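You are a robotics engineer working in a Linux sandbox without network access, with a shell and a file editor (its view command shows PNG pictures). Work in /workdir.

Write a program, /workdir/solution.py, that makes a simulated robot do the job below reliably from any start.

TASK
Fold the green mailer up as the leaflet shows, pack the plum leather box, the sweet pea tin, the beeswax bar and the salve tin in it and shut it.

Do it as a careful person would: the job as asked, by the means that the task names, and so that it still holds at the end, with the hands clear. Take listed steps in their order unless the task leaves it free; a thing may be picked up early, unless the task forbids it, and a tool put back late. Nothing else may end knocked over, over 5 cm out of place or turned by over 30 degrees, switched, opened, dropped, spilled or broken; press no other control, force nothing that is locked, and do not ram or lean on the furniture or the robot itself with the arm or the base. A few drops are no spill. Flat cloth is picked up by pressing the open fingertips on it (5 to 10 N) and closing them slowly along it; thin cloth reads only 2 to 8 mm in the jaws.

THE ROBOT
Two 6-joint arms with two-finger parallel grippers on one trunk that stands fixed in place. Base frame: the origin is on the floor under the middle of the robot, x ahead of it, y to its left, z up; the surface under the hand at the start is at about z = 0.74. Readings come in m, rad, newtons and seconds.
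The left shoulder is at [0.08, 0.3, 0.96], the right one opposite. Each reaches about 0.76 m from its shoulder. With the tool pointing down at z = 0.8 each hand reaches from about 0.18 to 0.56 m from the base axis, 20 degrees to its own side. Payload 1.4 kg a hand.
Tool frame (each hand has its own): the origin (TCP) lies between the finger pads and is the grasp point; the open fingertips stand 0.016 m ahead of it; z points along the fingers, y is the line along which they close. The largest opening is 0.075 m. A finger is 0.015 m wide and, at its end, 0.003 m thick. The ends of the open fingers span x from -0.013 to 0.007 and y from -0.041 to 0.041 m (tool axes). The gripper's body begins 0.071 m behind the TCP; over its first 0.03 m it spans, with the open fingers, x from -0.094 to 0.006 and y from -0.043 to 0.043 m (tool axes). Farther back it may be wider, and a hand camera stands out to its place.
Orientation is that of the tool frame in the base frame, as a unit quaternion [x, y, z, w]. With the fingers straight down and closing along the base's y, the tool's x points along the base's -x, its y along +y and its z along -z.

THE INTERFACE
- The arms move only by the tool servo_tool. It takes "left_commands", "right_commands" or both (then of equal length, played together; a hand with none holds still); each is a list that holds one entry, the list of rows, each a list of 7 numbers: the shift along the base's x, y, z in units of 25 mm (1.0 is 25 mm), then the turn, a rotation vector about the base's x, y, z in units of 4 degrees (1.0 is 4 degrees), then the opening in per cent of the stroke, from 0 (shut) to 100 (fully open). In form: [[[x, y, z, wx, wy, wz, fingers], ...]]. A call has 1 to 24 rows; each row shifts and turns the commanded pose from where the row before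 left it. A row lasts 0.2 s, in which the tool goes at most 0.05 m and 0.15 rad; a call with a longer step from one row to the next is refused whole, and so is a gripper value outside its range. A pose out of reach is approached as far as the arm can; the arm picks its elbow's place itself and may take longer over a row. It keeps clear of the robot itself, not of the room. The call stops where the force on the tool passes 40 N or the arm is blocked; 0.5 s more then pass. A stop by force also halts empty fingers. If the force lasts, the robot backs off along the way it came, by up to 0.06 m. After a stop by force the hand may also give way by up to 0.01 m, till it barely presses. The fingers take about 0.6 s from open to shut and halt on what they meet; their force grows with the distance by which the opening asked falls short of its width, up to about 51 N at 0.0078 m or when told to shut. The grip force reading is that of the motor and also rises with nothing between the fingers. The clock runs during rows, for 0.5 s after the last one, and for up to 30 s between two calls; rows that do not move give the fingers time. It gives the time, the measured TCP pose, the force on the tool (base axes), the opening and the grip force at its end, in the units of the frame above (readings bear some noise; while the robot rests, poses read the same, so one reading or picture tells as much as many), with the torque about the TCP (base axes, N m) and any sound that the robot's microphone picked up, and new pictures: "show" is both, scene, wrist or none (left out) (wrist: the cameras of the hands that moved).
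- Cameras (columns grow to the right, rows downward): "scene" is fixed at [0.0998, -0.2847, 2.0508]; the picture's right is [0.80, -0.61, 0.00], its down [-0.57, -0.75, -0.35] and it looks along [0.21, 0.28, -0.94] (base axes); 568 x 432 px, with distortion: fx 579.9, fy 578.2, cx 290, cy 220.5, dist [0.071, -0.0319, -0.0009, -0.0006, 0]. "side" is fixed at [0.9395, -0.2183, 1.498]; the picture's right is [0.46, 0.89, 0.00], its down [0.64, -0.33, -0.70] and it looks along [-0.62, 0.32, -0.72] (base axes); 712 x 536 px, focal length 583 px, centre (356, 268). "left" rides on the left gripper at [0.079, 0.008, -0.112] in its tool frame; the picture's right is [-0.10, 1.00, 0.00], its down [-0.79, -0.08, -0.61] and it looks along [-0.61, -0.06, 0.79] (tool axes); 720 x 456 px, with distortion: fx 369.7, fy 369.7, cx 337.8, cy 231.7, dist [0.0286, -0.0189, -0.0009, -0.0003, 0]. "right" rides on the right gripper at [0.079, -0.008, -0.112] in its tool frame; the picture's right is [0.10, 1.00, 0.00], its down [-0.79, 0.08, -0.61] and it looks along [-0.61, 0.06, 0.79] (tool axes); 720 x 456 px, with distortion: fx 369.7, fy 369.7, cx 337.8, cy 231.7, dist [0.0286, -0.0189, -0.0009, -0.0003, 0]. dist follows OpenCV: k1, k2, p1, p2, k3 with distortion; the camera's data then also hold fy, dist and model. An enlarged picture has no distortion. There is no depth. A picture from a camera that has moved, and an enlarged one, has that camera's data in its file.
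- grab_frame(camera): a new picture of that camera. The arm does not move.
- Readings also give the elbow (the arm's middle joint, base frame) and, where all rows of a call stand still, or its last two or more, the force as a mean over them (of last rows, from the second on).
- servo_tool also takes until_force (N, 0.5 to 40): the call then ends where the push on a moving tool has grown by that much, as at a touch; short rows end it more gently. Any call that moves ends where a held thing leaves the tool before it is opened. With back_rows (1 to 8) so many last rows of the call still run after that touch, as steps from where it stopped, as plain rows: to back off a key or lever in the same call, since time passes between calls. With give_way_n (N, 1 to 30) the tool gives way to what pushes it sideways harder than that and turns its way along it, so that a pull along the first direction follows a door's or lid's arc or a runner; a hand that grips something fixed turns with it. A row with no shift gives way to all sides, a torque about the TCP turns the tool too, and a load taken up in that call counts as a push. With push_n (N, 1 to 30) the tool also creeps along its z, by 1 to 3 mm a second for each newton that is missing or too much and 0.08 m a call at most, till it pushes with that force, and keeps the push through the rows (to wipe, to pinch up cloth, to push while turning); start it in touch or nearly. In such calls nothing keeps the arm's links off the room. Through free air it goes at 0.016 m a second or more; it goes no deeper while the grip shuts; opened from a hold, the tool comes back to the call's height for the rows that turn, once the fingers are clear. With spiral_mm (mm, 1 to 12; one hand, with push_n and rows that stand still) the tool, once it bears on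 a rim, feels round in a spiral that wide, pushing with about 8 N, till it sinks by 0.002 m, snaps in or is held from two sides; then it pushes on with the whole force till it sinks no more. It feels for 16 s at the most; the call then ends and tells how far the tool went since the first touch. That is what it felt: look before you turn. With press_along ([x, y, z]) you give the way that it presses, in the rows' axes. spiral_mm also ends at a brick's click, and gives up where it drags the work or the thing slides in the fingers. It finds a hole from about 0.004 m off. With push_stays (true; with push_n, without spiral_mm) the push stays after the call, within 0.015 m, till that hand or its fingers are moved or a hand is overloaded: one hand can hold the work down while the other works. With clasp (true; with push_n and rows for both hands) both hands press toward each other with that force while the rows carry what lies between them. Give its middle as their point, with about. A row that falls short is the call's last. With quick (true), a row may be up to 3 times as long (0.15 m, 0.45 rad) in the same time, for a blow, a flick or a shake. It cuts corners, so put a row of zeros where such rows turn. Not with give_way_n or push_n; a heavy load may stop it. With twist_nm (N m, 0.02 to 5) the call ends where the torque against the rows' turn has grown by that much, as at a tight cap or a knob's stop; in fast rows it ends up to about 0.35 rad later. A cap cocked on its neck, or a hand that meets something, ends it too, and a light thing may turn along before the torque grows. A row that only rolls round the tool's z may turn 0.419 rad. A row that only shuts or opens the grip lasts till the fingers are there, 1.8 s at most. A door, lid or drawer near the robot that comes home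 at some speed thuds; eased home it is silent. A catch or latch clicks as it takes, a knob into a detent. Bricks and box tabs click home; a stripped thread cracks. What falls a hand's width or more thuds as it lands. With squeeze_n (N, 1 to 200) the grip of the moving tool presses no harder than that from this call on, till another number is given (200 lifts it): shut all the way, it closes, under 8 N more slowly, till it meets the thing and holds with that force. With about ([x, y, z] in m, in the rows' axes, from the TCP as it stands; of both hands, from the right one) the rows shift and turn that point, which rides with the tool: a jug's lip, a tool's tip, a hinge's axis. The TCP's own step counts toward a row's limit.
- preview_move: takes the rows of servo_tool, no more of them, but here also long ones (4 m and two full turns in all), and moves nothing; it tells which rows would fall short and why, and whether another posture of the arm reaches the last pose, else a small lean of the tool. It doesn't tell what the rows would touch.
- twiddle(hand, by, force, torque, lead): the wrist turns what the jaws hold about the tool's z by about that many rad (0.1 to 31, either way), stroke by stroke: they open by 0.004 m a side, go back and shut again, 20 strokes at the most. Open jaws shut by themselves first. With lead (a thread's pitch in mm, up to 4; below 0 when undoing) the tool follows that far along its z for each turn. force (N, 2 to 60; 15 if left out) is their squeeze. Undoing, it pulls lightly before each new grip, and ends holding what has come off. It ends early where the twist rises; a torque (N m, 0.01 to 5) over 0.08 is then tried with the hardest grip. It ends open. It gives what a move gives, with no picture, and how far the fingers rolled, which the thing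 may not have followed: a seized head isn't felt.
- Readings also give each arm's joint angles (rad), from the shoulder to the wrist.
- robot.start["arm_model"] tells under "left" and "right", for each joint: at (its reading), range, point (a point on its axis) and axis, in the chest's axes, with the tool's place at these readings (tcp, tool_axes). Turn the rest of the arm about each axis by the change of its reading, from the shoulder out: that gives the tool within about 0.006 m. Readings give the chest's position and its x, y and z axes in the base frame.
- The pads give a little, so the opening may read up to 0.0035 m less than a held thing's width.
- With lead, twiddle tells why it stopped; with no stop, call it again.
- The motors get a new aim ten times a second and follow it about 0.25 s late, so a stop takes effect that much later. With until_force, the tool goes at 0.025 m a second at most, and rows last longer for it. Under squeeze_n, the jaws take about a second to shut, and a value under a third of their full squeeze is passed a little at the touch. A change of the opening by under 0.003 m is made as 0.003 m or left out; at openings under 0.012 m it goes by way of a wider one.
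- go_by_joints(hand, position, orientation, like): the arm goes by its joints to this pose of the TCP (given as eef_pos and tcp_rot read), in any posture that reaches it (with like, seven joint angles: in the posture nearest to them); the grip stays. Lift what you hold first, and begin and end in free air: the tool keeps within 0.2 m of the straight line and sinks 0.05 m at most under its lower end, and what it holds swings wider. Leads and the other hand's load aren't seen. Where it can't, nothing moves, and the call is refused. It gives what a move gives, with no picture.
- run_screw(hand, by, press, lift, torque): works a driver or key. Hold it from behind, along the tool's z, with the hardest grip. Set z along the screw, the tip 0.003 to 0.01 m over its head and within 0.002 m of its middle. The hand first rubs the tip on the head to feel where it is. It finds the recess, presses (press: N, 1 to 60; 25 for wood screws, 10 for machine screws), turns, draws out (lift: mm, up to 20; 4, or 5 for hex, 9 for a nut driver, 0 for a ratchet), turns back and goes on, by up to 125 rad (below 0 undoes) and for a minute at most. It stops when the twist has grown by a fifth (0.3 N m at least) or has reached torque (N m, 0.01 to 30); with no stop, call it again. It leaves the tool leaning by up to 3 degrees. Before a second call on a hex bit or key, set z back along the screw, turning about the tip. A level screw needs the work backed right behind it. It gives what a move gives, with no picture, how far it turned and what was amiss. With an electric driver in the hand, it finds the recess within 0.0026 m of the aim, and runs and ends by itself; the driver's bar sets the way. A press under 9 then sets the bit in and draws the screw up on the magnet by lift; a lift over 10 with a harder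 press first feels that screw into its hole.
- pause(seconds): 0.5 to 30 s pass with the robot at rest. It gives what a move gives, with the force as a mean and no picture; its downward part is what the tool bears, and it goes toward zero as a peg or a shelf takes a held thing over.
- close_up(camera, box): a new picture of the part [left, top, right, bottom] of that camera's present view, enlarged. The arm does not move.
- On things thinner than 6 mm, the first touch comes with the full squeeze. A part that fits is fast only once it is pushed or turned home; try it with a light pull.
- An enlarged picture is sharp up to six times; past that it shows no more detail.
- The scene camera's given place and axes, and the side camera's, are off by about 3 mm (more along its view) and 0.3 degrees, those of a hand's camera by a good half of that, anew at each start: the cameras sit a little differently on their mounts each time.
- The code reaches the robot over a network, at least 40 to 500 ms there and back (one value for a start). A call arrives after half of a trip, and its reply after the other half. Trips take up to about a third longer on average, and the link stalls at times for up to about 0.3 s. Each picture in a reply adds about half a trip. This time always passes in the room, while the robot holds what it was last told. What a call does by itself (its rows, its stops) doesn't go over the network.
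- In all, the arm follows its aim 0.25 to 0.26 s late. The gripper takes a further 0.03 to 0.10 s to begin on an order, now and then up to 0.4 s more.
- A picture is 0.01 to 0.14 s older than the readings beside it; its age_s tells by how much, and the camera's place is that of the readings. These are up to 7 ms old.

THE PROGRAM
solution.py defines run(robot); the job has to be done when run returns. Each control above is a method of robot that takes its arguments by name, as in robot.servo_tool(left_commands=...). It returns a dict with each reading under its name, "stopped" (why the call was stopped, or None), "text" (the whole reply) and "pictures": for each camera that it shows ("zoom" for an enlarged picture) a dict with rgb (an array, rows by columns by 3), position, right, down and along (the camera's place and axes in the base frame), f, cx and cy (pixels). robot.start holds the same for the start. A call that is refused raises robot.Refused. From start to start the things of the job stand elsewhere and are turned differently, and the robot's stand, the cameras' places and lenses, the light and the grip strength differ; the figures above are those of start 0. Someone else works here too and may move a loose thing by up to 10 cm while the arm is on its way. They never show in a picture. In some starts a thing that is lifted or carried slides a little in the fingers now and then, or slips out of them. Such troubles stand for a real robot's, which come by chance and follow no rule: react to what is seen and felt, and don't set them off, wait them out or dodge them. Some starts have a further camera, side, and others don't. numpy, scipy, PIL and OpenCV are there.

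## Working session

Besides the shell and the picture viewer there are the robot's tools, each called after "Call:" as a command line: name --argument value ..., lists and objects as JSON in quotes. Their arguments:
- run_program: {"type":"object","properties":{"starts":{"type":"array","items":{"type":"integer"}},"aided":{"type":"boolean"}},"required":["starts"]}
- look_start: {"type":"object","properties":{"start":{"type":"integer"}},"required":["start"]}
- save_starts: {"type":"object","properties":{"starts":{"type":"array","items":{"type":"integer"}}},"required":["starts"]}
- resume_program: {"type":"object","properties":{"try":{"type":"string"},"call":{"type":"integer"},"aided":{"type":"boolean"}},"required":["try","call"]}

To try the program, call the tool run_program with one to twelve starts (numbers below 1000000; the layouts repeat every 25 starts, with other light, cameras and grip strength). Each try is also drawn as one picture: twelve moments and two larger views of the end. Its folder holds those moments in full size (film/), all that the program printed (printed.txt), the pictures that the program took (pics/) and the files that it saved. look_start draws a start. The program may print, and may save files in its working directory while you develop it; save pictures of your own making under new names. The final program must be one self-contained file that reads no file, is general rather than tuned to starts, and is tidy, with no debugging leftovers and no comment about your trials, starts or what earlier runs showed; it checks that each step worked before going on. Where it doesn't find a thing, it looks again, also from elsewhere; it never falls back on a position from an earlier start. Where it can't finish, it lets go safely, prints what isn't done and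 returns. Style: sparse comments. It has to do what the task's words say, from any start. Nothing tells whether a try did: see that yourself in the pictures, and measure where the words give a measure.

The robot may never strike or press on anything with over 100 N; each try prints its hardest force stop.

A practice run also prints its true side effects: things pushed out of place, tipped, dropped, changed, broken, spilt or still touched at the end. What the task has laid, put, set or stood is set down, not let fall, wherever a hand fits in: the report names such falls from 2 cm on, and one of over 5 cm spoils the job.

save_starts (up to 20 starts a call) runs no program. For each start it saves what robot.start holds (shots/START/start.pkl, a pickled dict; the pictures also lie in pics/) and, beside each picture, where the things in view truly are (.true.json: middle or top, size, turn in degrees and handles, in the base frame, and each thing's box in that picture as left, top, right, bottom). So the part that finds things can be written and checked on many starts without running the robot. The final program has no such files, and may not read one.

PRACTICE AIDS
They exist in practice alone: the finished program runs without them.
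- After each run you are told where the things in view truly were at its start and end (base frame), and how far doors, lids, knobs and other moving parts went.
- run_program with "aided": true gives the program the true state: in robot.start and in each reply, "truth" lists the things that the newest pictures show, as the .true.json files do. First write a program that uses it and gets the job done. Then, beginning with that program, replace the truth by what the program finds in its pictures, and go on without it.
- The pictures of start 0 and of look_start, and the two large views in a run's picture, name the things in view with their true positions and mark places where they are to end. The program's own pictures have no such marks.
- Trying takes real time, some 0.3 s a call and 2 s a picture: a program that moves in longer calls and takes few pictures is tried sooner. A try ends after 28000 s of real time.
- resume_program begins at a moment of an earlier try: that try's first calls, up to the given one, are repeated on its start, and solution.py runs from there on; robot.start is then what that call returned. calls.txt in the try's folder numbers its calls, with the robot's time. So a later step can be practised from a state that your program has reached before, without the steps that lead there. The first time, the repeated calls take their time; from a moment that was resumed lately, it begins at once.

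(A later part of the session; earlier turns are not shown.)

```bash
cd /workdir && ls -la . src runs && cat src/a_core.py src/b_model.py
```

```text
.:
total 152
drwxr-xr-x  7 agent agent  4096 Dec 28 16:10 .
drwxr-xr-x 22 root  root   4096 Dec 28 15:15 ..
-rw-r--r--  1 agent agent   622 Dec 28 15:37 blank.py
-rw-r--r--  1 agent agent 40061 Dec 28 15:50 cal1.pkl
-rw-r--r--  1 agent agent  1370 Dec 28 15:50 cal1.py
-rw-r--r--  1 agent agent  2088 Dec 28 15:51 cal2.py
-rw-r--r--  1 agent agent  1357 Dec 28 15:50 dev.py
-rw-r--r--  1 agent agent  1023 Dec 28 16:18 exp.py
-rw-r--r--  1 agent agent  1103 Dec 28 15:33 geo.py
-rw-r--r--  1 agent agent   959 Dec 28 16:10 grip.py
-rw-r--r--  1 agent agent   771 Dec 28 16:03 ident.py
-rw-r--r--  1 agent agent   728 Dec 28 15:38 kin.py
-rwxr-xr-x  1 agent agent    44 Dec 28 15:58 last.sh
-rw-r--r--  1 agent agent   499 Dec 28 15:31 ls_truth.py
-rwxr-xr-x  1 agent agent    92 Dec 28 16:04 mk.sh
-rw-r--r--  1 agent agent   672 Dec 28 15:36 mont.py
drwxr-xr-x  2 agent agent  4096 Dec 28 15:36 pics
drwxr-xr-x 10 agent agent  4096 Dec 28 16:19 runs
drwxr-xr-x 27 agent agent  4096 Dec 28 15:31 shots
-rw-r--r--  1 agent agent 24085 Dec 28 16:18 solution.py
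drwxr-xr-x  2 agent agent  4096 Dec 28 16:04 src
drwxr-xr-x  3 agent agent  4096 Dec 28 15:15 start0
-rw-r--r--  1 agent agent   826 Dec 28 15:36 util.py

runs:
total 40
drwxr-xr-x 10 agent agent 4096 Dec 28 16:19 .
drwxr-xr-x  7 agent agent 4096 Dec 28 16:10 ..
drwxr-xr-x  4 agent agent 4096 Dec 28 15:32 003_start3
drwxr-xr-x  4 agent agent 4096 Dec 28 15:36 004_start2
drwxr-xr-x  4 agent agent 4096 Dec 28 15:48 005_start2
drwxr-xr-x  4 agent agent 4096 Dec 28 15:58 006_start2
drwxr-xr-x  4 agent agent 4096 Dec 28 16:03 007_start5
drwxr-xr-x  4 agent agent 4096 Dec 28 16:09 008_start2
drwxr-xr-x  4 agent agent 4096 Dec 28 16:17 009_start2
drwxr-xr-x  4 agent agent 4096 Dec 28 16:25 010_start2

src:
total 40
drwxr-xr-x 2 agent agent 4096 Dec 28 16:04 .
drwxr-xr-x 7 agent agent 4096 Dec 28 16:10 ..
-rw-r--r-- 1 agent agent 2860 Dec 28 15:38 a_core.py
-rw-r--r-- 1 agent agent 9625 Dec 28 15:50 b_model.py
-rw-r--r-- 1 agent agent 6198 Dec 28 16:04 c_motion.py
-rw-r--r-- 1 agent agent 4379 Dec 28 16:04 x_base.py
import numpy as np
import cv2
from scipy.spatial.transform import Rotation as Rot

HANDS = ('left', 'right')
SIDE = {'left': 1, 'right': -1}
EX, EY, EZ = np.eye(3)
rad, deg = np.radians, np.degrees


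def rot(axis, angle):
    return cv2.Rodrigues(np.asarray(axis, float) * float(angle))[0]


def rotvec(R):
    return Rot.from_matrix(R).as_rotvec()


def pose(R=None, p=(0, 0, 0)):
    T = np.eye(4)
    if R is not None:
        T[:3, :3] = R
    T[:3, 3] = p
    return T


def inv(T):
    return pose(T[:3, :3].T, -T[:3, :3].T @ T[:3, 3])


def apply(T, X):
    return np.asarray(X, float) @ T[:3, :3].T + T[:3, 3]


def hinge(point, axis, angle):
    R = rot(axis, angle)
    return pose(R, point - R @ point)


def unit(v):
    return np.asarray(v, float) / np.linalg.norm(v)


def between(A, B, t):
    turn = rotvec(B[:3, :3] @ A[:3, :3].T)
    return pose(rot(turn, t) @ A[:3, :3], A[:3, 3] + t * (B[:3, 3] - A[:3, 3]))


# Arm geometry with the upper arm upright, the forearm level and the tool pointing down.
Q_REF = np.array([0, 0, 0.5, 0.5, 0.5, 0]) * np.pi
Q_MIN = np.array([-2.583, -1.536, 0.035, -1.536, 0.035, -2.059])
Q_MAX = np.array([3.019, 2.059, 3.054, 1.536, 3.107, 2.059])
JOINT_XZ = [(0.06, 0.919), (0.08, 0.96), (0.08, 1.224), (0.325, 1.284), (0.325, 1.21), (0.325, 1.175)]
DOWN = np.diag([-1.0, 1.0, -1.0])


def joint_frames(hand, q):
    """Tool pose, and a point and the axis of each joint."""
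    s = SIDE[hand]
    T, points, axes = np.eye(4), [], []
    for (x, z), axis, angle in zip(JOINT_XZ, (-s * EZ, EY, EY, EY, s * EX, s * EZ), q - Q_REF):
        point = np.array([x, 0.3 * s, z])
        points.append(apply(T, point))
        axes.append(T[:3, :3] @ axis)
        T = T @ hinge(point, axis, angle)
    return T @ pose(DOWN, (0.281, 0.3 * s, 1.0437)), np.array(points), np.array(axes)


def solve_joints(hand, T):
    """Elbow-up joint angles for a tool pose, or None where the arm is too short."""
    s = SIDE[hand]
    wrist = apply(T, (-0.044, 0, -0.1663)) - (0.06, 0.3 * s, 0.96)
    yaw = np.arctan2(wrist[1], wrist[0])
    R = rot(EZ, -yaw) @ T[:3, :3] @ DOWN.T
    pitch, lean, roll = Rot.from_matrix(R).as_euler('YXZ')
    u = np.hypot(wrist[0], wrist[1]) - 0.02 + 0.074 * np.sin(pitch)
    v = wrist[2] + 0.074 * np.cos(pitch)
    upper, fore = 0.264, np.hypot(0.245, 0.06)
    c = (u * u + v * v - upper ** 2 - fore ** 2) / (2 * upper * fore)
    if abs(c) > 1:
        return None
    bend = np.arccos(c)
    shoulder = np.arctan2(u, v) - np.arctan2(fore * np.sin(bend), upper + fore * c)
    elbow = bend + np.arctan2(0.06, 0.245)
    return np.array([-s * yaw, shoulder, elbow, pitch + np.pi - shoulder - elbow, np.pi / 2 + s * lean, s * roll])


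def joint_room(hand, T):
    q = solve_joints(hand, T)
    if q is None:
        return -1.0
    return min((q - Q_MIN).min(), (Q_MAX - q).min(), q[2] - 0.45)


# The blank, in its own frame: origin under the middle of the floor, x toward the lid, y to the left.
TABLE_Z = 0.74
CARD = 0.0028


class Panel:
    def __init__(self, parent, point, axis, outline, holes=()):
        self.parent, self.axis = parent, np.array(axis, float)
        self.point = np.array([point[0] / 1000, point[1] / 1000, CARD / 2])
        self.rings = [np.array(ring, float) / 1000 for ring in (outline, *holes)]
        spots, normals = [], []
        for k, ring in enumerate(self.rings):
            ahead = np.roll(ring, -1, 0)
            sense = np.sign((ring[:, 0] * ahead[:, 1] - ring[:, 1] * ahead[:, 0]).sum()) * (-1 if k else 1)
            for a, b in zip(ring, ahead):
                n = int(round(np.linalg.norm(b - a) / 0.005))
                for t in (np.arange(n) + 0.5) / max(n, 1):
                    spots.append([*(a + t * (b - a)), 0])
                    normals.append(sense * unit([b[1] - a[1], a[0] - b[0], 0]))
        self.spots, self.normals = np.array(spots), np.array(normals)


def make_panels():
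    def both(half):
        return half + [(x, -y) for x, y in half[::-1]]

    def wide(half):
        return half + [(-x, y) for x, y in half[::-1]]

    slots = [[(a * 21.5, b * 98.8), (a * 49, b * 98.8), (a * 49, b * 104), (a * 21.5, b * 104)]
             for a in (1, -1) for b in (1, -1)]
    panels = {
        'floor': Panel(None, (0, 0), EZ, both([(-66.5, 108.2), (66.5, 108.2)]), slots),
        'front': Panel('floor', (-66.5, 0), EY, both(
            [(-123.3, 2), (-124.8, 5.6), (-128.4, 9.5), (-134, 11.3), (-134, 105), (-66.5, 105)])),
        'back': Panel('floor', (66.5, 0), -EY, both([(66.5, 105), (134.2, 105)])),
        'lid': Panel('back', (134.2, 0), -EY, both([(134.2, 97.5), (263.5, 97.5)])),
        'tuck': Panel('lid', (263.5, 0), -EY, both(
            [(263.5, 91.8), (302, 91.8), (311, 90.3), (317.7, 86.5), (323.3, 78.8), (325, 70)]))}
    ear = [(70, 104.8), (70, 162.5), (73.5, 166.6), (116, 166.6), (129, 142.5), (131.3, 104.8)]
    for hand, s in SIDE.items():
        for name, parent, at, outline in (
                ('front ear', 'front', 104.8, [(-x, y) for x, y in ear]),
                ('back ear', 'back', 104.8, ear),
                ('outer', 'floor', 108.2, wide([(68, 108.2), (68, 176.3)])),
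                ('top', hand + ' outer', 176.3, wide([(64, 176.3), (64, 183.1)])),
                ('inner', hand + ' top', 183.1, wide([(62.8, 183.1), (60.5, 248.3)])),
                ('wing', 'lid', 96, [(137, 96), (139, 106.5), (143, 115), (151, 126), (162.3, 136.3),
                                     (191.8, 155.2), (235.8, 155.2), (257.6, 96)])):
            panels[f'{hand} {name}'] = Panel(parent, (0, s * at), s * EX, [(x, s * y) for x, y in outline])
    return panels


PANELS = make_panels()
FOLDS = [name for name in PANELS if name != 'floor']


def panel_poses(M, angles):
    """Pose of each panel, from the floor's pose and the fold angles in degrees."""
    poses = {'floor': M}
    for name in FOLDS:
        p = PANELS[name]
        poses[name] = poses[p.parent] @ hinge(p.point, p.axis, rad(angles.get(name, 0)))
    return poses


class View:
    """A picture with its camera, and its pixels sorted by colour."""

    def __init__(self, pic):
        self.T = pose(Rot.from_matrix(np.c_[pic['right'], pic['down'], pic['along']]).as_matrix(), pic['position'])
        self.f = np.array([pic['f'], pic.get('fy') or pic['f']])
        self.c = np.array([pic['cx'], pic['cy']]) - PIXEL_SHIFT
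        self.dist = np.zeros(5) if pic.get('dist') is None else np.array(pic['dist'], float)
        self.rgb = cv2.GaussianBlur(np.asarray(pic['rgb'], np.float32), (0, 0), 0.7)
        self.shape = self.rgb.shape[:2]
        r, g, b = cv2.split(self.rgb)
        self.light = self.rgb.max(-1)
        self.tint = g - np.maximum(r, b)
        self.green = self.tint / (self.light + 12)
        self.hidden = np.zeros(self.shape, np.uint8)

    def pixels(self, X):
        """Pixels of points given in the camera's frame."""
        z = np.maximum(X[..., 2], 0.004)
        x, y = X[..., 0] / z, X[..., 1] / z
        k1, k2, p1, p2, k3 = self.dist
        r2 = np.minimum(x * x + y * y, 1.8)
        g = 1 + r2 * (k1 + r2 * (k2 + r2 * k3))
        xy = np.stack([x * g + p1 * 2 * x * y + p2 * (r2 + 2 * x * x), y * g + p1 * (r2 + 2 * y * y) + p2 * 2 * x * y], -1)
        return xy * self.f + self.c

    def project(self, X):
        return self.pixels(apply(inv(self.T), X))

    def onto(self, uv, z):
        """Points at height z behind the pixels."""
        K = np.array([[self.f[0], 0, self.c[0]], [0, self.f[1], self.c[1]], [0, 0, 1]])
        xy = cv2.undistortPoints(np.asarray(uv, float).reshape(-1, 1, 2), K, self.dist)[:, 0]
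        rays = np.c_[xy, np.ones(len(xy))] @ self.T[:3, :3].T
        return self.T[:3, 3] + rays * ((z - self.T[2, 3]) / rays[:, 2])[:, None]

    def sample(self, image, uv, outside=0):
        flat = np.ascontiguousarray(uv, np.float32).reshape(-1, uv.shape[-2], 2)
        got = cv2.remap(image, flat, None, cv2.INTER_LINEAR, borderMode=cv2.BORDER_CONSTANT, borderValue=outside)
        return got.reshape(uv.shape[:-1] + image.shape[2:])

    def inside(self, uv, edge=3):
        return ((uv > edge) & (uv < np.array(self.shape[::-1]) - 1 - edge)).all(-1)

    def paint(self, mask, rings, value=1):
        """Fill a flat shape whose rings are given in the camera's frame."""
        polys = []
        for ring in rings:
            ahead = np.roll(ring, -1, 0)
            ring = (ring[:, None] + np.linspace(0, 1, 6, endpoint=False)[:, None] * (ahead - ring)[:, None]).reshape(-1, 3)
            ring = ring[ring[:, 2] > 0.01]
            if len(ring) > 2:
                polys.append(np.round(np.clip(self.pixels(ring), -2e4, 2e4) * 8).astype(np.int32))
        if polys:
            cv2.fillPoly(mask, polys, value, cv2.LINE_8, 3)


PIXEL_SHIFT = 0.5


def silhouette(view, T, poses):
    mask = np.zeros(view.shape, np.uint8)
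    for name, panel in PANELS.items():
        C = inv(T) @ poses[name]
        for z in (0, CARD / 2, CARD):
            view.paint(mask, [apply(C, np.c_[ring, np.full(len(ring), z)]) for ring in panel.rings])
    return cv2.morphologyEx(mask, cv2.MORPH_CLOSE, np.ones((3, 3), np.uint8))


def match_edges(view, T, poses, reach):
    """For each panel: points of the model's silhouette, their normals, and where the green truly ends."""
    mask = silhouette(view, T, poses)
    steps = np.arange(-reach - 3, reach + 4)
    found = {}
    for name, panel in PANELS.items():
        C = inv(T) @ poses[name]
        low = apply(C, panel.spots)
        along = np.cross(EZ, panel.normals) @ C[:3, :3].T
        uv = view.pixels(low)
        t = view.pixels(low + 0.001 * along) - uv
        n = np.c_[t[:, 1], -t[:, 0]] / (np.linalg.norm(t, axis=1)[:, None] + 1e-9)
        out = view.pixels(low + 0.001 * panel.normals @ C[:3, :3].T) - uv
        n *= np.where((out * n).sum(1) < 0, -1, 1)[:, None]
        high = view.pixels(low + CARD * C[:3, 2])
        upper = ((high - uv) * n).sum(1) > 0
        uv[upper] = high[upper]
        spots = panel.spots + np.outer(upper, CARD * EZ)
        ok = (low[:, 2] > 0.03) & view.inside(uv)
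        if not ok.any():
            continue
        ok &= (view.sample(mask, uv + 2.5 * n) == 0) & (view.sample(view.hidden, uv) == 0)
        if not ok.any():
            continue
        spots, uv, n = spots[ok], uv[ok], n[ok]
        line = uv[:, None] + steps[:, None] * n[:, None]
        green, tint, light = (view.sample(image, line) for image in (view.green, view.tint, view.light))
        clear = view.inside(line, 1) & (view.sample(view.hidden, line) == 0)
        drop = tint[:, 2:-4] - tint[:, 4:-2]
        good = (green[:, :-6] > 0.06) & (green[:, 6:] < 0.0) & clear[:, :-6] & clear[:, 6:]
        good &= light[:, 6:] > 0.85 * light[:, :-6]
        good[:, 1:-1] &= (drop[:, 1:-1] >= drop[:, :-2]) & (drop[:, 1:-1] > drop[:, 2:])
        good[:, [0, -1]] = False
        good &= drop > 5
        k = np.where(good, np.abs(steps[3:-3]), 1e3).argmin(1)
        rows = np.flatnonzero(good.any(1))
        if len(rows):
            k = k[rows]
            a, b, c = drop[rows, k - 1], drop[rows, k], drop[rows, k + 1]
            off = steps[k + 3] + 0.5 * (a - c) / (a - 2 * b + c - 1e-9)
            found[name] = spots[rows], n[rows], (uv[rows] * n[rows]).sum(1) + off
    return found


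def fit_edges(views, model, x0, sigma, reaches, start=None):
    """Fit model(x) -> (camera poses, panel poses) to the pictures, under a Gaussian prior around x0."""
    x = np.array(x0 if start is None else start, float)
    sigma = np.asarray(sigma, float)
    for reach in reaches:
        cams, poses = model(x)
        found = [match_edges(v, T, poses, reach) for v, T in zip(views, cams)]

        def misses(y):
            cams, poses = model(y)
            parts = [(v.pixels(apply(inv(T) @ poses[name], spots)) * n).sum(1) - aim
                     for v, T, f in zip(views, cams, found) for name, (spots, n, aim) in f.items()]
            return np.concatenate(parts) if parts else np.zeros(0)

        r = misses(x)
        J = np.stack([(misses(x + 0.01 * s * e) - r) / 0.01 for s, e in zip(sigma, np.eye(len(x)))], 1)
        scale = max(0.7, reach / 5)
        d = np.zeros(len(x))
        for _ in range(5):
            w = 0.3 / (scale ** 2 + (r + J @ d) ** 2)
            H = J.T @ (w[:, None] * J) + np.eye(len(x))
            d = -np.linalg.solve(H, J.T @ (w * r) + (x - x0) / sigma)
        x = x + d * sigma
    return x, np.linalg.inv(H) * np.outer(sigma, sigma), r + J @ d
```

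```bash
cd /workdir && cat src/c_motion.py src/x_base.py mk.sh last.sh mont.py util.py dev.py
```

```text
STIFFNESS = np.array([80, 80, 80, 10, 10, 10.0])
STROKE = 0.075


class Failure(Exception):
    pass


def jacobian(hand, q, point):
    T, points, axes = joint_frames(hand, q)
    return np.cross(axes, apply(T, point) - points).T, axes.T


def weight_torques(hand, q):
    T, points, axes = joint_frames(hand, q)
    masses = ((1.4, points[1:3].mean(0), 2), (1.0, points[2:4].mean(0), 3),
              (0.45, points[4], 4), (0.9, apply(T, (-0.044, 0, -0.09)), 6))
    torques = np.zeros(6)
    for mass, centre, n in masses:
        torques[:n] += (np.cross(centre - points[:n], -9.81 * mass * EZ) * axes[:n]).sum(1)
    return torques


class Aim:
    """A wanted true tool pose, with the jaws' opening in m and the force that the fingertips are to exert."""

    def __init__(self, T, gap=None, push=(0, 0, 0)):
        self.T, self.gap, self.push = T, gap, np.array(push, float)


class Arm:
    """Turns wanted poses into commands that allow for the joints' offsets, friction and softness."""

    def __init__(self, hand, reading):
        self.hand = hand
        self.offset = np.zeros(6)
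        self.read(reading)
        self.resync()
        self.aim = Aim(self.T, min(self.gap, STROKE))

    def read(self, reading):
        self.q = np.delete(reading[self.hand + '_joint angles'], 2)
        self.gap = reading[self.hand + '_finger_gap']
        self.force = np.array(reading[self.hand + '_ft_force'])

    def resync(self):
        self.wanted, self.way, self.trim = self.q.copy(), np.zeros(6), np.zeros(6)
        self.sent = joint_frames(self.hand, self.q)[0]

    def error(self, q):
        return self.offset

    @property
    def T(self):
        return joint_frames(self.hand, self.q + self.error(self.q))[0]

    def friction(self, q):
        band = np.array([0.007, 0.005, 0.015, 0.012, 0.014, 0.011])
        band[1] += 0.0021 * abs(weight_torques(self.hand, q)[1])
        return band

    def command(self, aim):
        q = solve_joints(self.hand, aim.T)
        if q is None:
            raise Failure(f'the {self.hand} hand cannot reach that far')
        q = q - self.error(q)
        moved = q - self.wanted
        self.way = np.clip(self.way + moved / 0.002, -1, 1)
        self.trim *= np.exp(-np.abs(moved) / 0.03)
        self.wanted, self.aim = q, aim
        press = jacobian(self.hand, q, (-0.003, 0, 0.016))[0].T @ aim.push / STIFFNESS
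        return joint_frames(self.hand, np.clip(q + self.way * self.friction(q) + self.trim + press, Q_MIN, Q_MAX))[0]

    def correct(self):
        """Lean on each joint that has stuck short of its place."""
        miss = self.wanted - self.q
        off = np.abs(miss) > np.array([1.5, 1.5, 1.5, 3, 3, 8]) / 1000
        turned = off & (np.sign(miss) != self.way)
        self.trim = np.where(turned, 0, self.trim + off * np.clip(miss, -0.012, 0.012))
        self.way = np.where(off, np.sign(miss), self.way)

    def rows_to(self, T, gap, n):
        shift = (T[:3, 3] - self.sent[:3, 3]) / 0.025 / n
        turn = deg(rotvec(T[:3, :3] @ self.sent[:3, :3].T)) / 4 / n
        self.sent = T
        return [[float(v) for v in (*shift, *turn, np.clip(100 * gap / STROKE, 0, 100))]] * n


def distance(A, B):
    return np.linalg.norm(A[:3, 3] - B[:3, 3]), np.linalg.norm(rotvec(A[:3, :3] @ B[:3, :3].T))


class Rig:
    def __init__(self, robot):
        self.robot = robot
        self.arms = {hand: Arm(hand, robot.start) for hand in HANDS}

    def call(self, control, **arguments):
        reply = getattr(self.robot, control)(**arguments)
        if 'left_joint angles' in reply:
            for arm in self.arms.values():
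                arm.read(reply)
        return reply

    def move(self, paths, step=0.025, turn=0.11, rest=0, **options):
        """Take the hands together through their lists of aims; returns the last reply."""
        paths = {hand: list(path) if isinstance(path, (list, tuple)) else [path] for hand, path in paths.items()}
        last = {hand: self.arms[hand].aim for hand in paths}
        moments = []
        for k in range(max(map(len, paths.values()))):
            goal = {hand: path[min(k, len(path) - 1)] for hand, path in paths.items()}
            goal = {hand: Aim(a.T, last[hand].gap if a.gap is None else a.gap, a.push) for hand, a in goal.items()}
            spans = [distance(last[hand].T, goal[hand].T) for hand in paths]
            n = max(1, int(np.ceil(max(max(d / step, a / turn) for d, a in spans) - 1e-6)))
            for t in np.arange(1, n + 1) / n:
                moments.append({hand: Aim(between(last[hand].T, a.T, t), a.gap, last[hand].push + t * (a.push - last[hand].push))
                                for hand, a in goal.items()})
            last = goal
        moments += moments[-1:] * rest
        rows = {hand: [] for hand in paths}
        for moment in moments:
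            sent = {hand: self.arms[hand].command(aim) for hand, aim in moment.items()}
            spans = [distance(self.arms[hand].sent, T) for hand, T in sent.items()]
            n = max(1, int(np.ceil(max(max(d / 0.048, a / 0.145) for d, a in spans))))
            for hand, T in sent.items():
                rows[hand] += self.arms[hand].rows_to(T, moment[hand].gap, n)
        total = len(rows[hand])
        show = options.pop('show', None)
        for first in range(0, total, 24):
            arguments = {hand + '_commands': [r[first:first + 24]] for hand, r in rows.items()}
            if show and first + 24 >= total:
                arguments['show'] = show
            reply = self.call('servo_tool', **arguments, **options)
            if reply['stopped']:
                for hand in paths:
                    arm = self.arms[hand]
                    arm.resync()
                    arm.aim = Aim(arm.T, last[hand].gap)
                break
        return reply

    def settle(self, hands, within=0.0015, tries=3):
        for _ in range(tries):
            late = [hand for hand in hands if distance(self.arms[hand].T, self.arms[hand].aim.T)[0] > within]
            if not late:
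                return
            for hand in late:
                self.arms[hand].correct()
            self.move({hand: self.arms[hand].aim for hand in late})
import pickle, os
np.set_printoptions(suppress=True, precision=4, linewidth=200)
LOG = open('log.txt', 'w')
def log(*a):
    print(*a, file=LOG, flush=True)
OFF = {'left': rad([-0.27, 0.45, -0.45, 0.67, -0.08, -2.79]), 'right': rad([-0.81, 0.2, 0.74, -0.47, -1.59, 1.49])}
SHORT = lambda k: k.replace('left ', 'L').replace('right ', 'R').replace(' wall', '').replace('wall ', '').replace('lid wing', 'wing').replace('front ear', 'fe').replace('back ear', 'be')
def tool(down, across):
    z = unit(down); x = unit(np.asarray(across, float) - z * (z @ across))
    return np.c_[x, np.cross(z, x), z]
class X(Rig):
    def __init__(s, robot, M=None, off=None):
        super().__init__(robot)
        s.n = 0; s.M = M; s.cams = {k: {a: b for a, b in v.items() if a != 'rgb'} for k, v in robot.start['pictures'].items()}
        for h in HANDS:
            if off: s.arms[h].offset = off[h]; s.arms[h].aim.T = s.arms[h].T
    def checkpoint(s, name):
        d = dict(s.__dict__); d.pop('robot')
        d['arms'] = {h: {k: (v.__dict__ if isinstance(v, Aim) else v) for k, v in a.__dict__.items()} for h, a in s.arms.items()}
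        pickle.dump(d, open(f'ck_{name}.pkl', 'wb')); log('CHECKPOINT', name, s.n)
    @classmethod
    def restore(c, robot, f):
        s = c.__new__(c); s.__dict__.update(pickle.load(open(f, 'rb'))); s.robot = robot
        for h, d in list(s.arms.items()):
            a = Arm.__new__(Arm); a.__dict__.update(d); a.aim = Aim(**d['aim']); s.arms[h] = a
        return s
    def call(s, control, **k):
        r = super().call(control, **k); s.n += 1; s.r = {a: b for a, b in r.items() if a != 'pictures'}
        if control == 'servo_tool':
            extra = [l for l in r['text'].split('\n') if not l.startswith(('time', 'left_', 'right_', 'chest', 'left joints', 'right joints', 'truth')) and l]
            log(s.n, *[f"{h[0]} {s.tip(h).tolist()} e{((a.T[:3,3]-a.aim.T[:3,3])@s.M[:3,:3]*1000).round(0).astype(int).tolist()} F{a.force.round().astype(int).tolist()} g{a.gap*1000:.1f}" for h, a in s.arms.items() if h + '_commands' in k], r['stopped'] or '', extra or '')
        return r
    def tip(s, h):
        f = getattr(s, 'fing', {}).get(h, 0)
        return (apply(inv(s.M) @ s.arms[h].T, (-.003, f * s.arms[h].gap / 2, .016)) * 1000).round(1)
    def at(s, p, R, f=0, gap=.075, push=(0, 0, 0)):
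        """aim with fingertip f (+1/-1, 0 middle) at p (mm, mailer frame)"""
        a = Aim(s.M @ pose(R, np.array(p) / 1000 - R @ np.array([-.003, f * gap / 2, .016])), gap, s.M[:3, :3] @ push); a.f = f
        return a
    def go(s, left=None, right=None, settle=False, **k):
        P = {h: v for h, v in (('left', left), ('right', right)) if v is not None}
        s.fing = getattr(s, 'fing', {})
        for h, v in P.items():
            for a in (v if isinstance(v, list) else [v]):
                s.fing[h] = getattr(a, 'f', 0)
                if joint_room(h, a.T) < .02: log('   TIGHT', h, solve_joints(h, a.T))
        r = s.move(P, **k)
        if settle: s.settle(P)
        return r
    def zoom(s, cam, X, size):
        p = s.cams[cam]
        d = np.asarray(X) - p['position']; z = d @ p['along']
        u = p['cx'] + p['f'] * d @ p['right'] / z; v = p['cy'] + p['f'] * d @ p['down'] / z
        H, W = (432, 568) if cam == 'scene' else (536, 712)
        w = min(W, p['f'] * size / z); h = w * H / W
        u = np.clip(u, w / 2, W - w / 2); v = np.clip(v, h / 2, H - h / 2)
        return s.call('close_up', camera=cam, box=[int(u - w / 2), int(v - h / 2), int(u + w / 2), int(v + h / 2)])
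    def truth(s, r):
        a = {SHORT(t['name'][13:]): t['now'] for t in r.get('truth', []) if 'now' in t}
        m = [t for t in r.get('truth', []) if t['name'] == 'green mailer']
        if m:
            s.trueM = pose(rot(EZ, rad(m[0]['yaw'] + 90)), m[0]['centre'][:2] + [.74])
            m = (apply(inv(s.M), m[0]['centre']) * 1000).round().astype(int).tolist(), round(deg(rotvec(s.trueM[:3, :3] @ s.M[:3, :3].T))[2]), m[0]['tilt']
        s.ang = getattr(s, 'ang', {}); s.ang.update(a)
        log('   TRUTH', s.n, m, ' '.join(f'{k}:{v:.0f}' for k, v in sorted(a.items()) if abs(v) > .6))
        return a
    def look(s, X=(0, 0, 30), size=.45, cams=('side',)):
        for c in cams:
            a = s.truth(s.zoom(c, apply(s.M, np.array(X) / 1000), size))
        return a
M2 = pose(rot(EZ, rad(-3)), (.376, .053, .74))
#!/bin/bash
cat src/a_core.py src/b_model.py src/c_motion.py src/x_base.py $@ > solution.py
#!/bin/bash
ls -d /workdir/runs/* | tail -1
import sys,glob
from PIL import Image, ImageDraw
def mont(fs,out,cols=3,w=None):
    ims=[Image.open(f).convert('RGB') for f in fs]
    if w: ims=[i.resize((w,int(i.height*w/i.width)),Image.LANCZOS) for i in ims]
    W=max(i.width for i in ims);H=max(i.height for i in ims)
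    cols=min(cols,len(ims))
    m=Image.new('RGB',(W*cols,H*((len(ims)+cols-1)//cols)))
    for k,(i,f) in enumerate(zip(ims,fs)):
        ImageDraw.Draw(i).text((3,3),f.split('/')[-1][:-4],fill=(255,255,0))
        m.paste(i,((k%cols)*W,(k//cols)*H))
    m.save(out)
if __name__=='__main__':
    cols=int(sys.argv[1]);w=int(sys.argv[2])
    mont(sys.argv[3:],'/workdir/pics/a.png',cols,w or None)
import json,glob,pickle,numpy as np,cv2
from PIL import Image
def load(f):
    f=f.replace('.png','')
    j=json.load(open(f+'.json'))
    p={k:(np.array(v) if isinstance(v,list) else v) for k,v in j.items()}
    p['rgb']=np.array(Image.open(f+'.png').convert('RGB'))
    return p
def project(p,X):
    X=np.asarray(X,float)
    d=X-p['position']
    z=d@p['along']; x=d@p['right']/z; y=d@p['down']/z
    if p.get('dist') is not None:
        k1,k2,p1,p2,k3=p['dist']; r2=np.minimum(x*x+y*y,2.5); g=1+k1*r2+k2*r2**2+k3*r2**3
        x,y=x*g+2*p1*x*y+p2*(r2+2*x*x), y*g+p1*(r2+2*y*y)+2*p2*x*y
    return np.stack([p['f']*x+p['cx'],p.get('fy',p['f'])*y+p['cy']],-1)
def truth(s):
    T={}
    for f in glob.glob(f'/workdir/shots/{s}/pics/*.true.json'):
        for t in json.load(open(f))['things']: T[t['name']]=t
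    return T
import sys,glob,pickle,json,time
from util import load,truth,Image
exec(open('/workdir/src/a_core.py').read()+open('/workdir/src/b_model.py').read())
np.set_printoptions(suppress=True,precision=3,linewidth=200)
def true_M(s):
    T=truth(s);m=T['green mailer'];c=np.array(m['centre']);a=rad(m['yaw']+90)
    # refine yaw from the far pivots
    return pose(rot(EZ,a),(c[0],c[1],.74))
def overlay(v,T,poses,found=None):
    im=np.clip(v.rgb*1.3,0,255).astype(np.uint8).copy()
    for name,p in PANELS.items():
        for ring in p.rings:
            X=apply(inv(T)@poses[name],np.c_[ring,np.full(len(ring),CARD)])
            if X[:,2].min()>.01: cv2.polylines(im,[np.round(v.pixels(X)*16).astype(np.int32)],True,(255,255,0),1,cv2.LINE_AA,4)
    if found:
        for name,(sp,n,aim) in found.items():
            uv=v.pixels(apply(inv(T)@poses[name],sp));uv=uv+n*(aim-(uv*n).sum(1))[:,None]
            for u in uv: cv2.circle(im,tuple(np.round(u).astype(int)),1,(255,0,0),-1)
    im[v.hidden>0,2]=140
    return im
def grid(ims,cols,w=None,out='/workdir/pics/a.png'):
    w=w or ims[0].shape[1];h=int(w*ims[0].shape[0]/ims[0].shape[1])
    ims=[cv2.resize(i,(w,h),interpolation=cv2.INTER_AREA) for i in ims]
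    while len(ims)%cols: ims.append(ims[0]*0)
    Image.fromarray(np.vstack([np.hstack(ims[i:i+cols]) for i in range(0,len(ims),cols)])).save(out)
```

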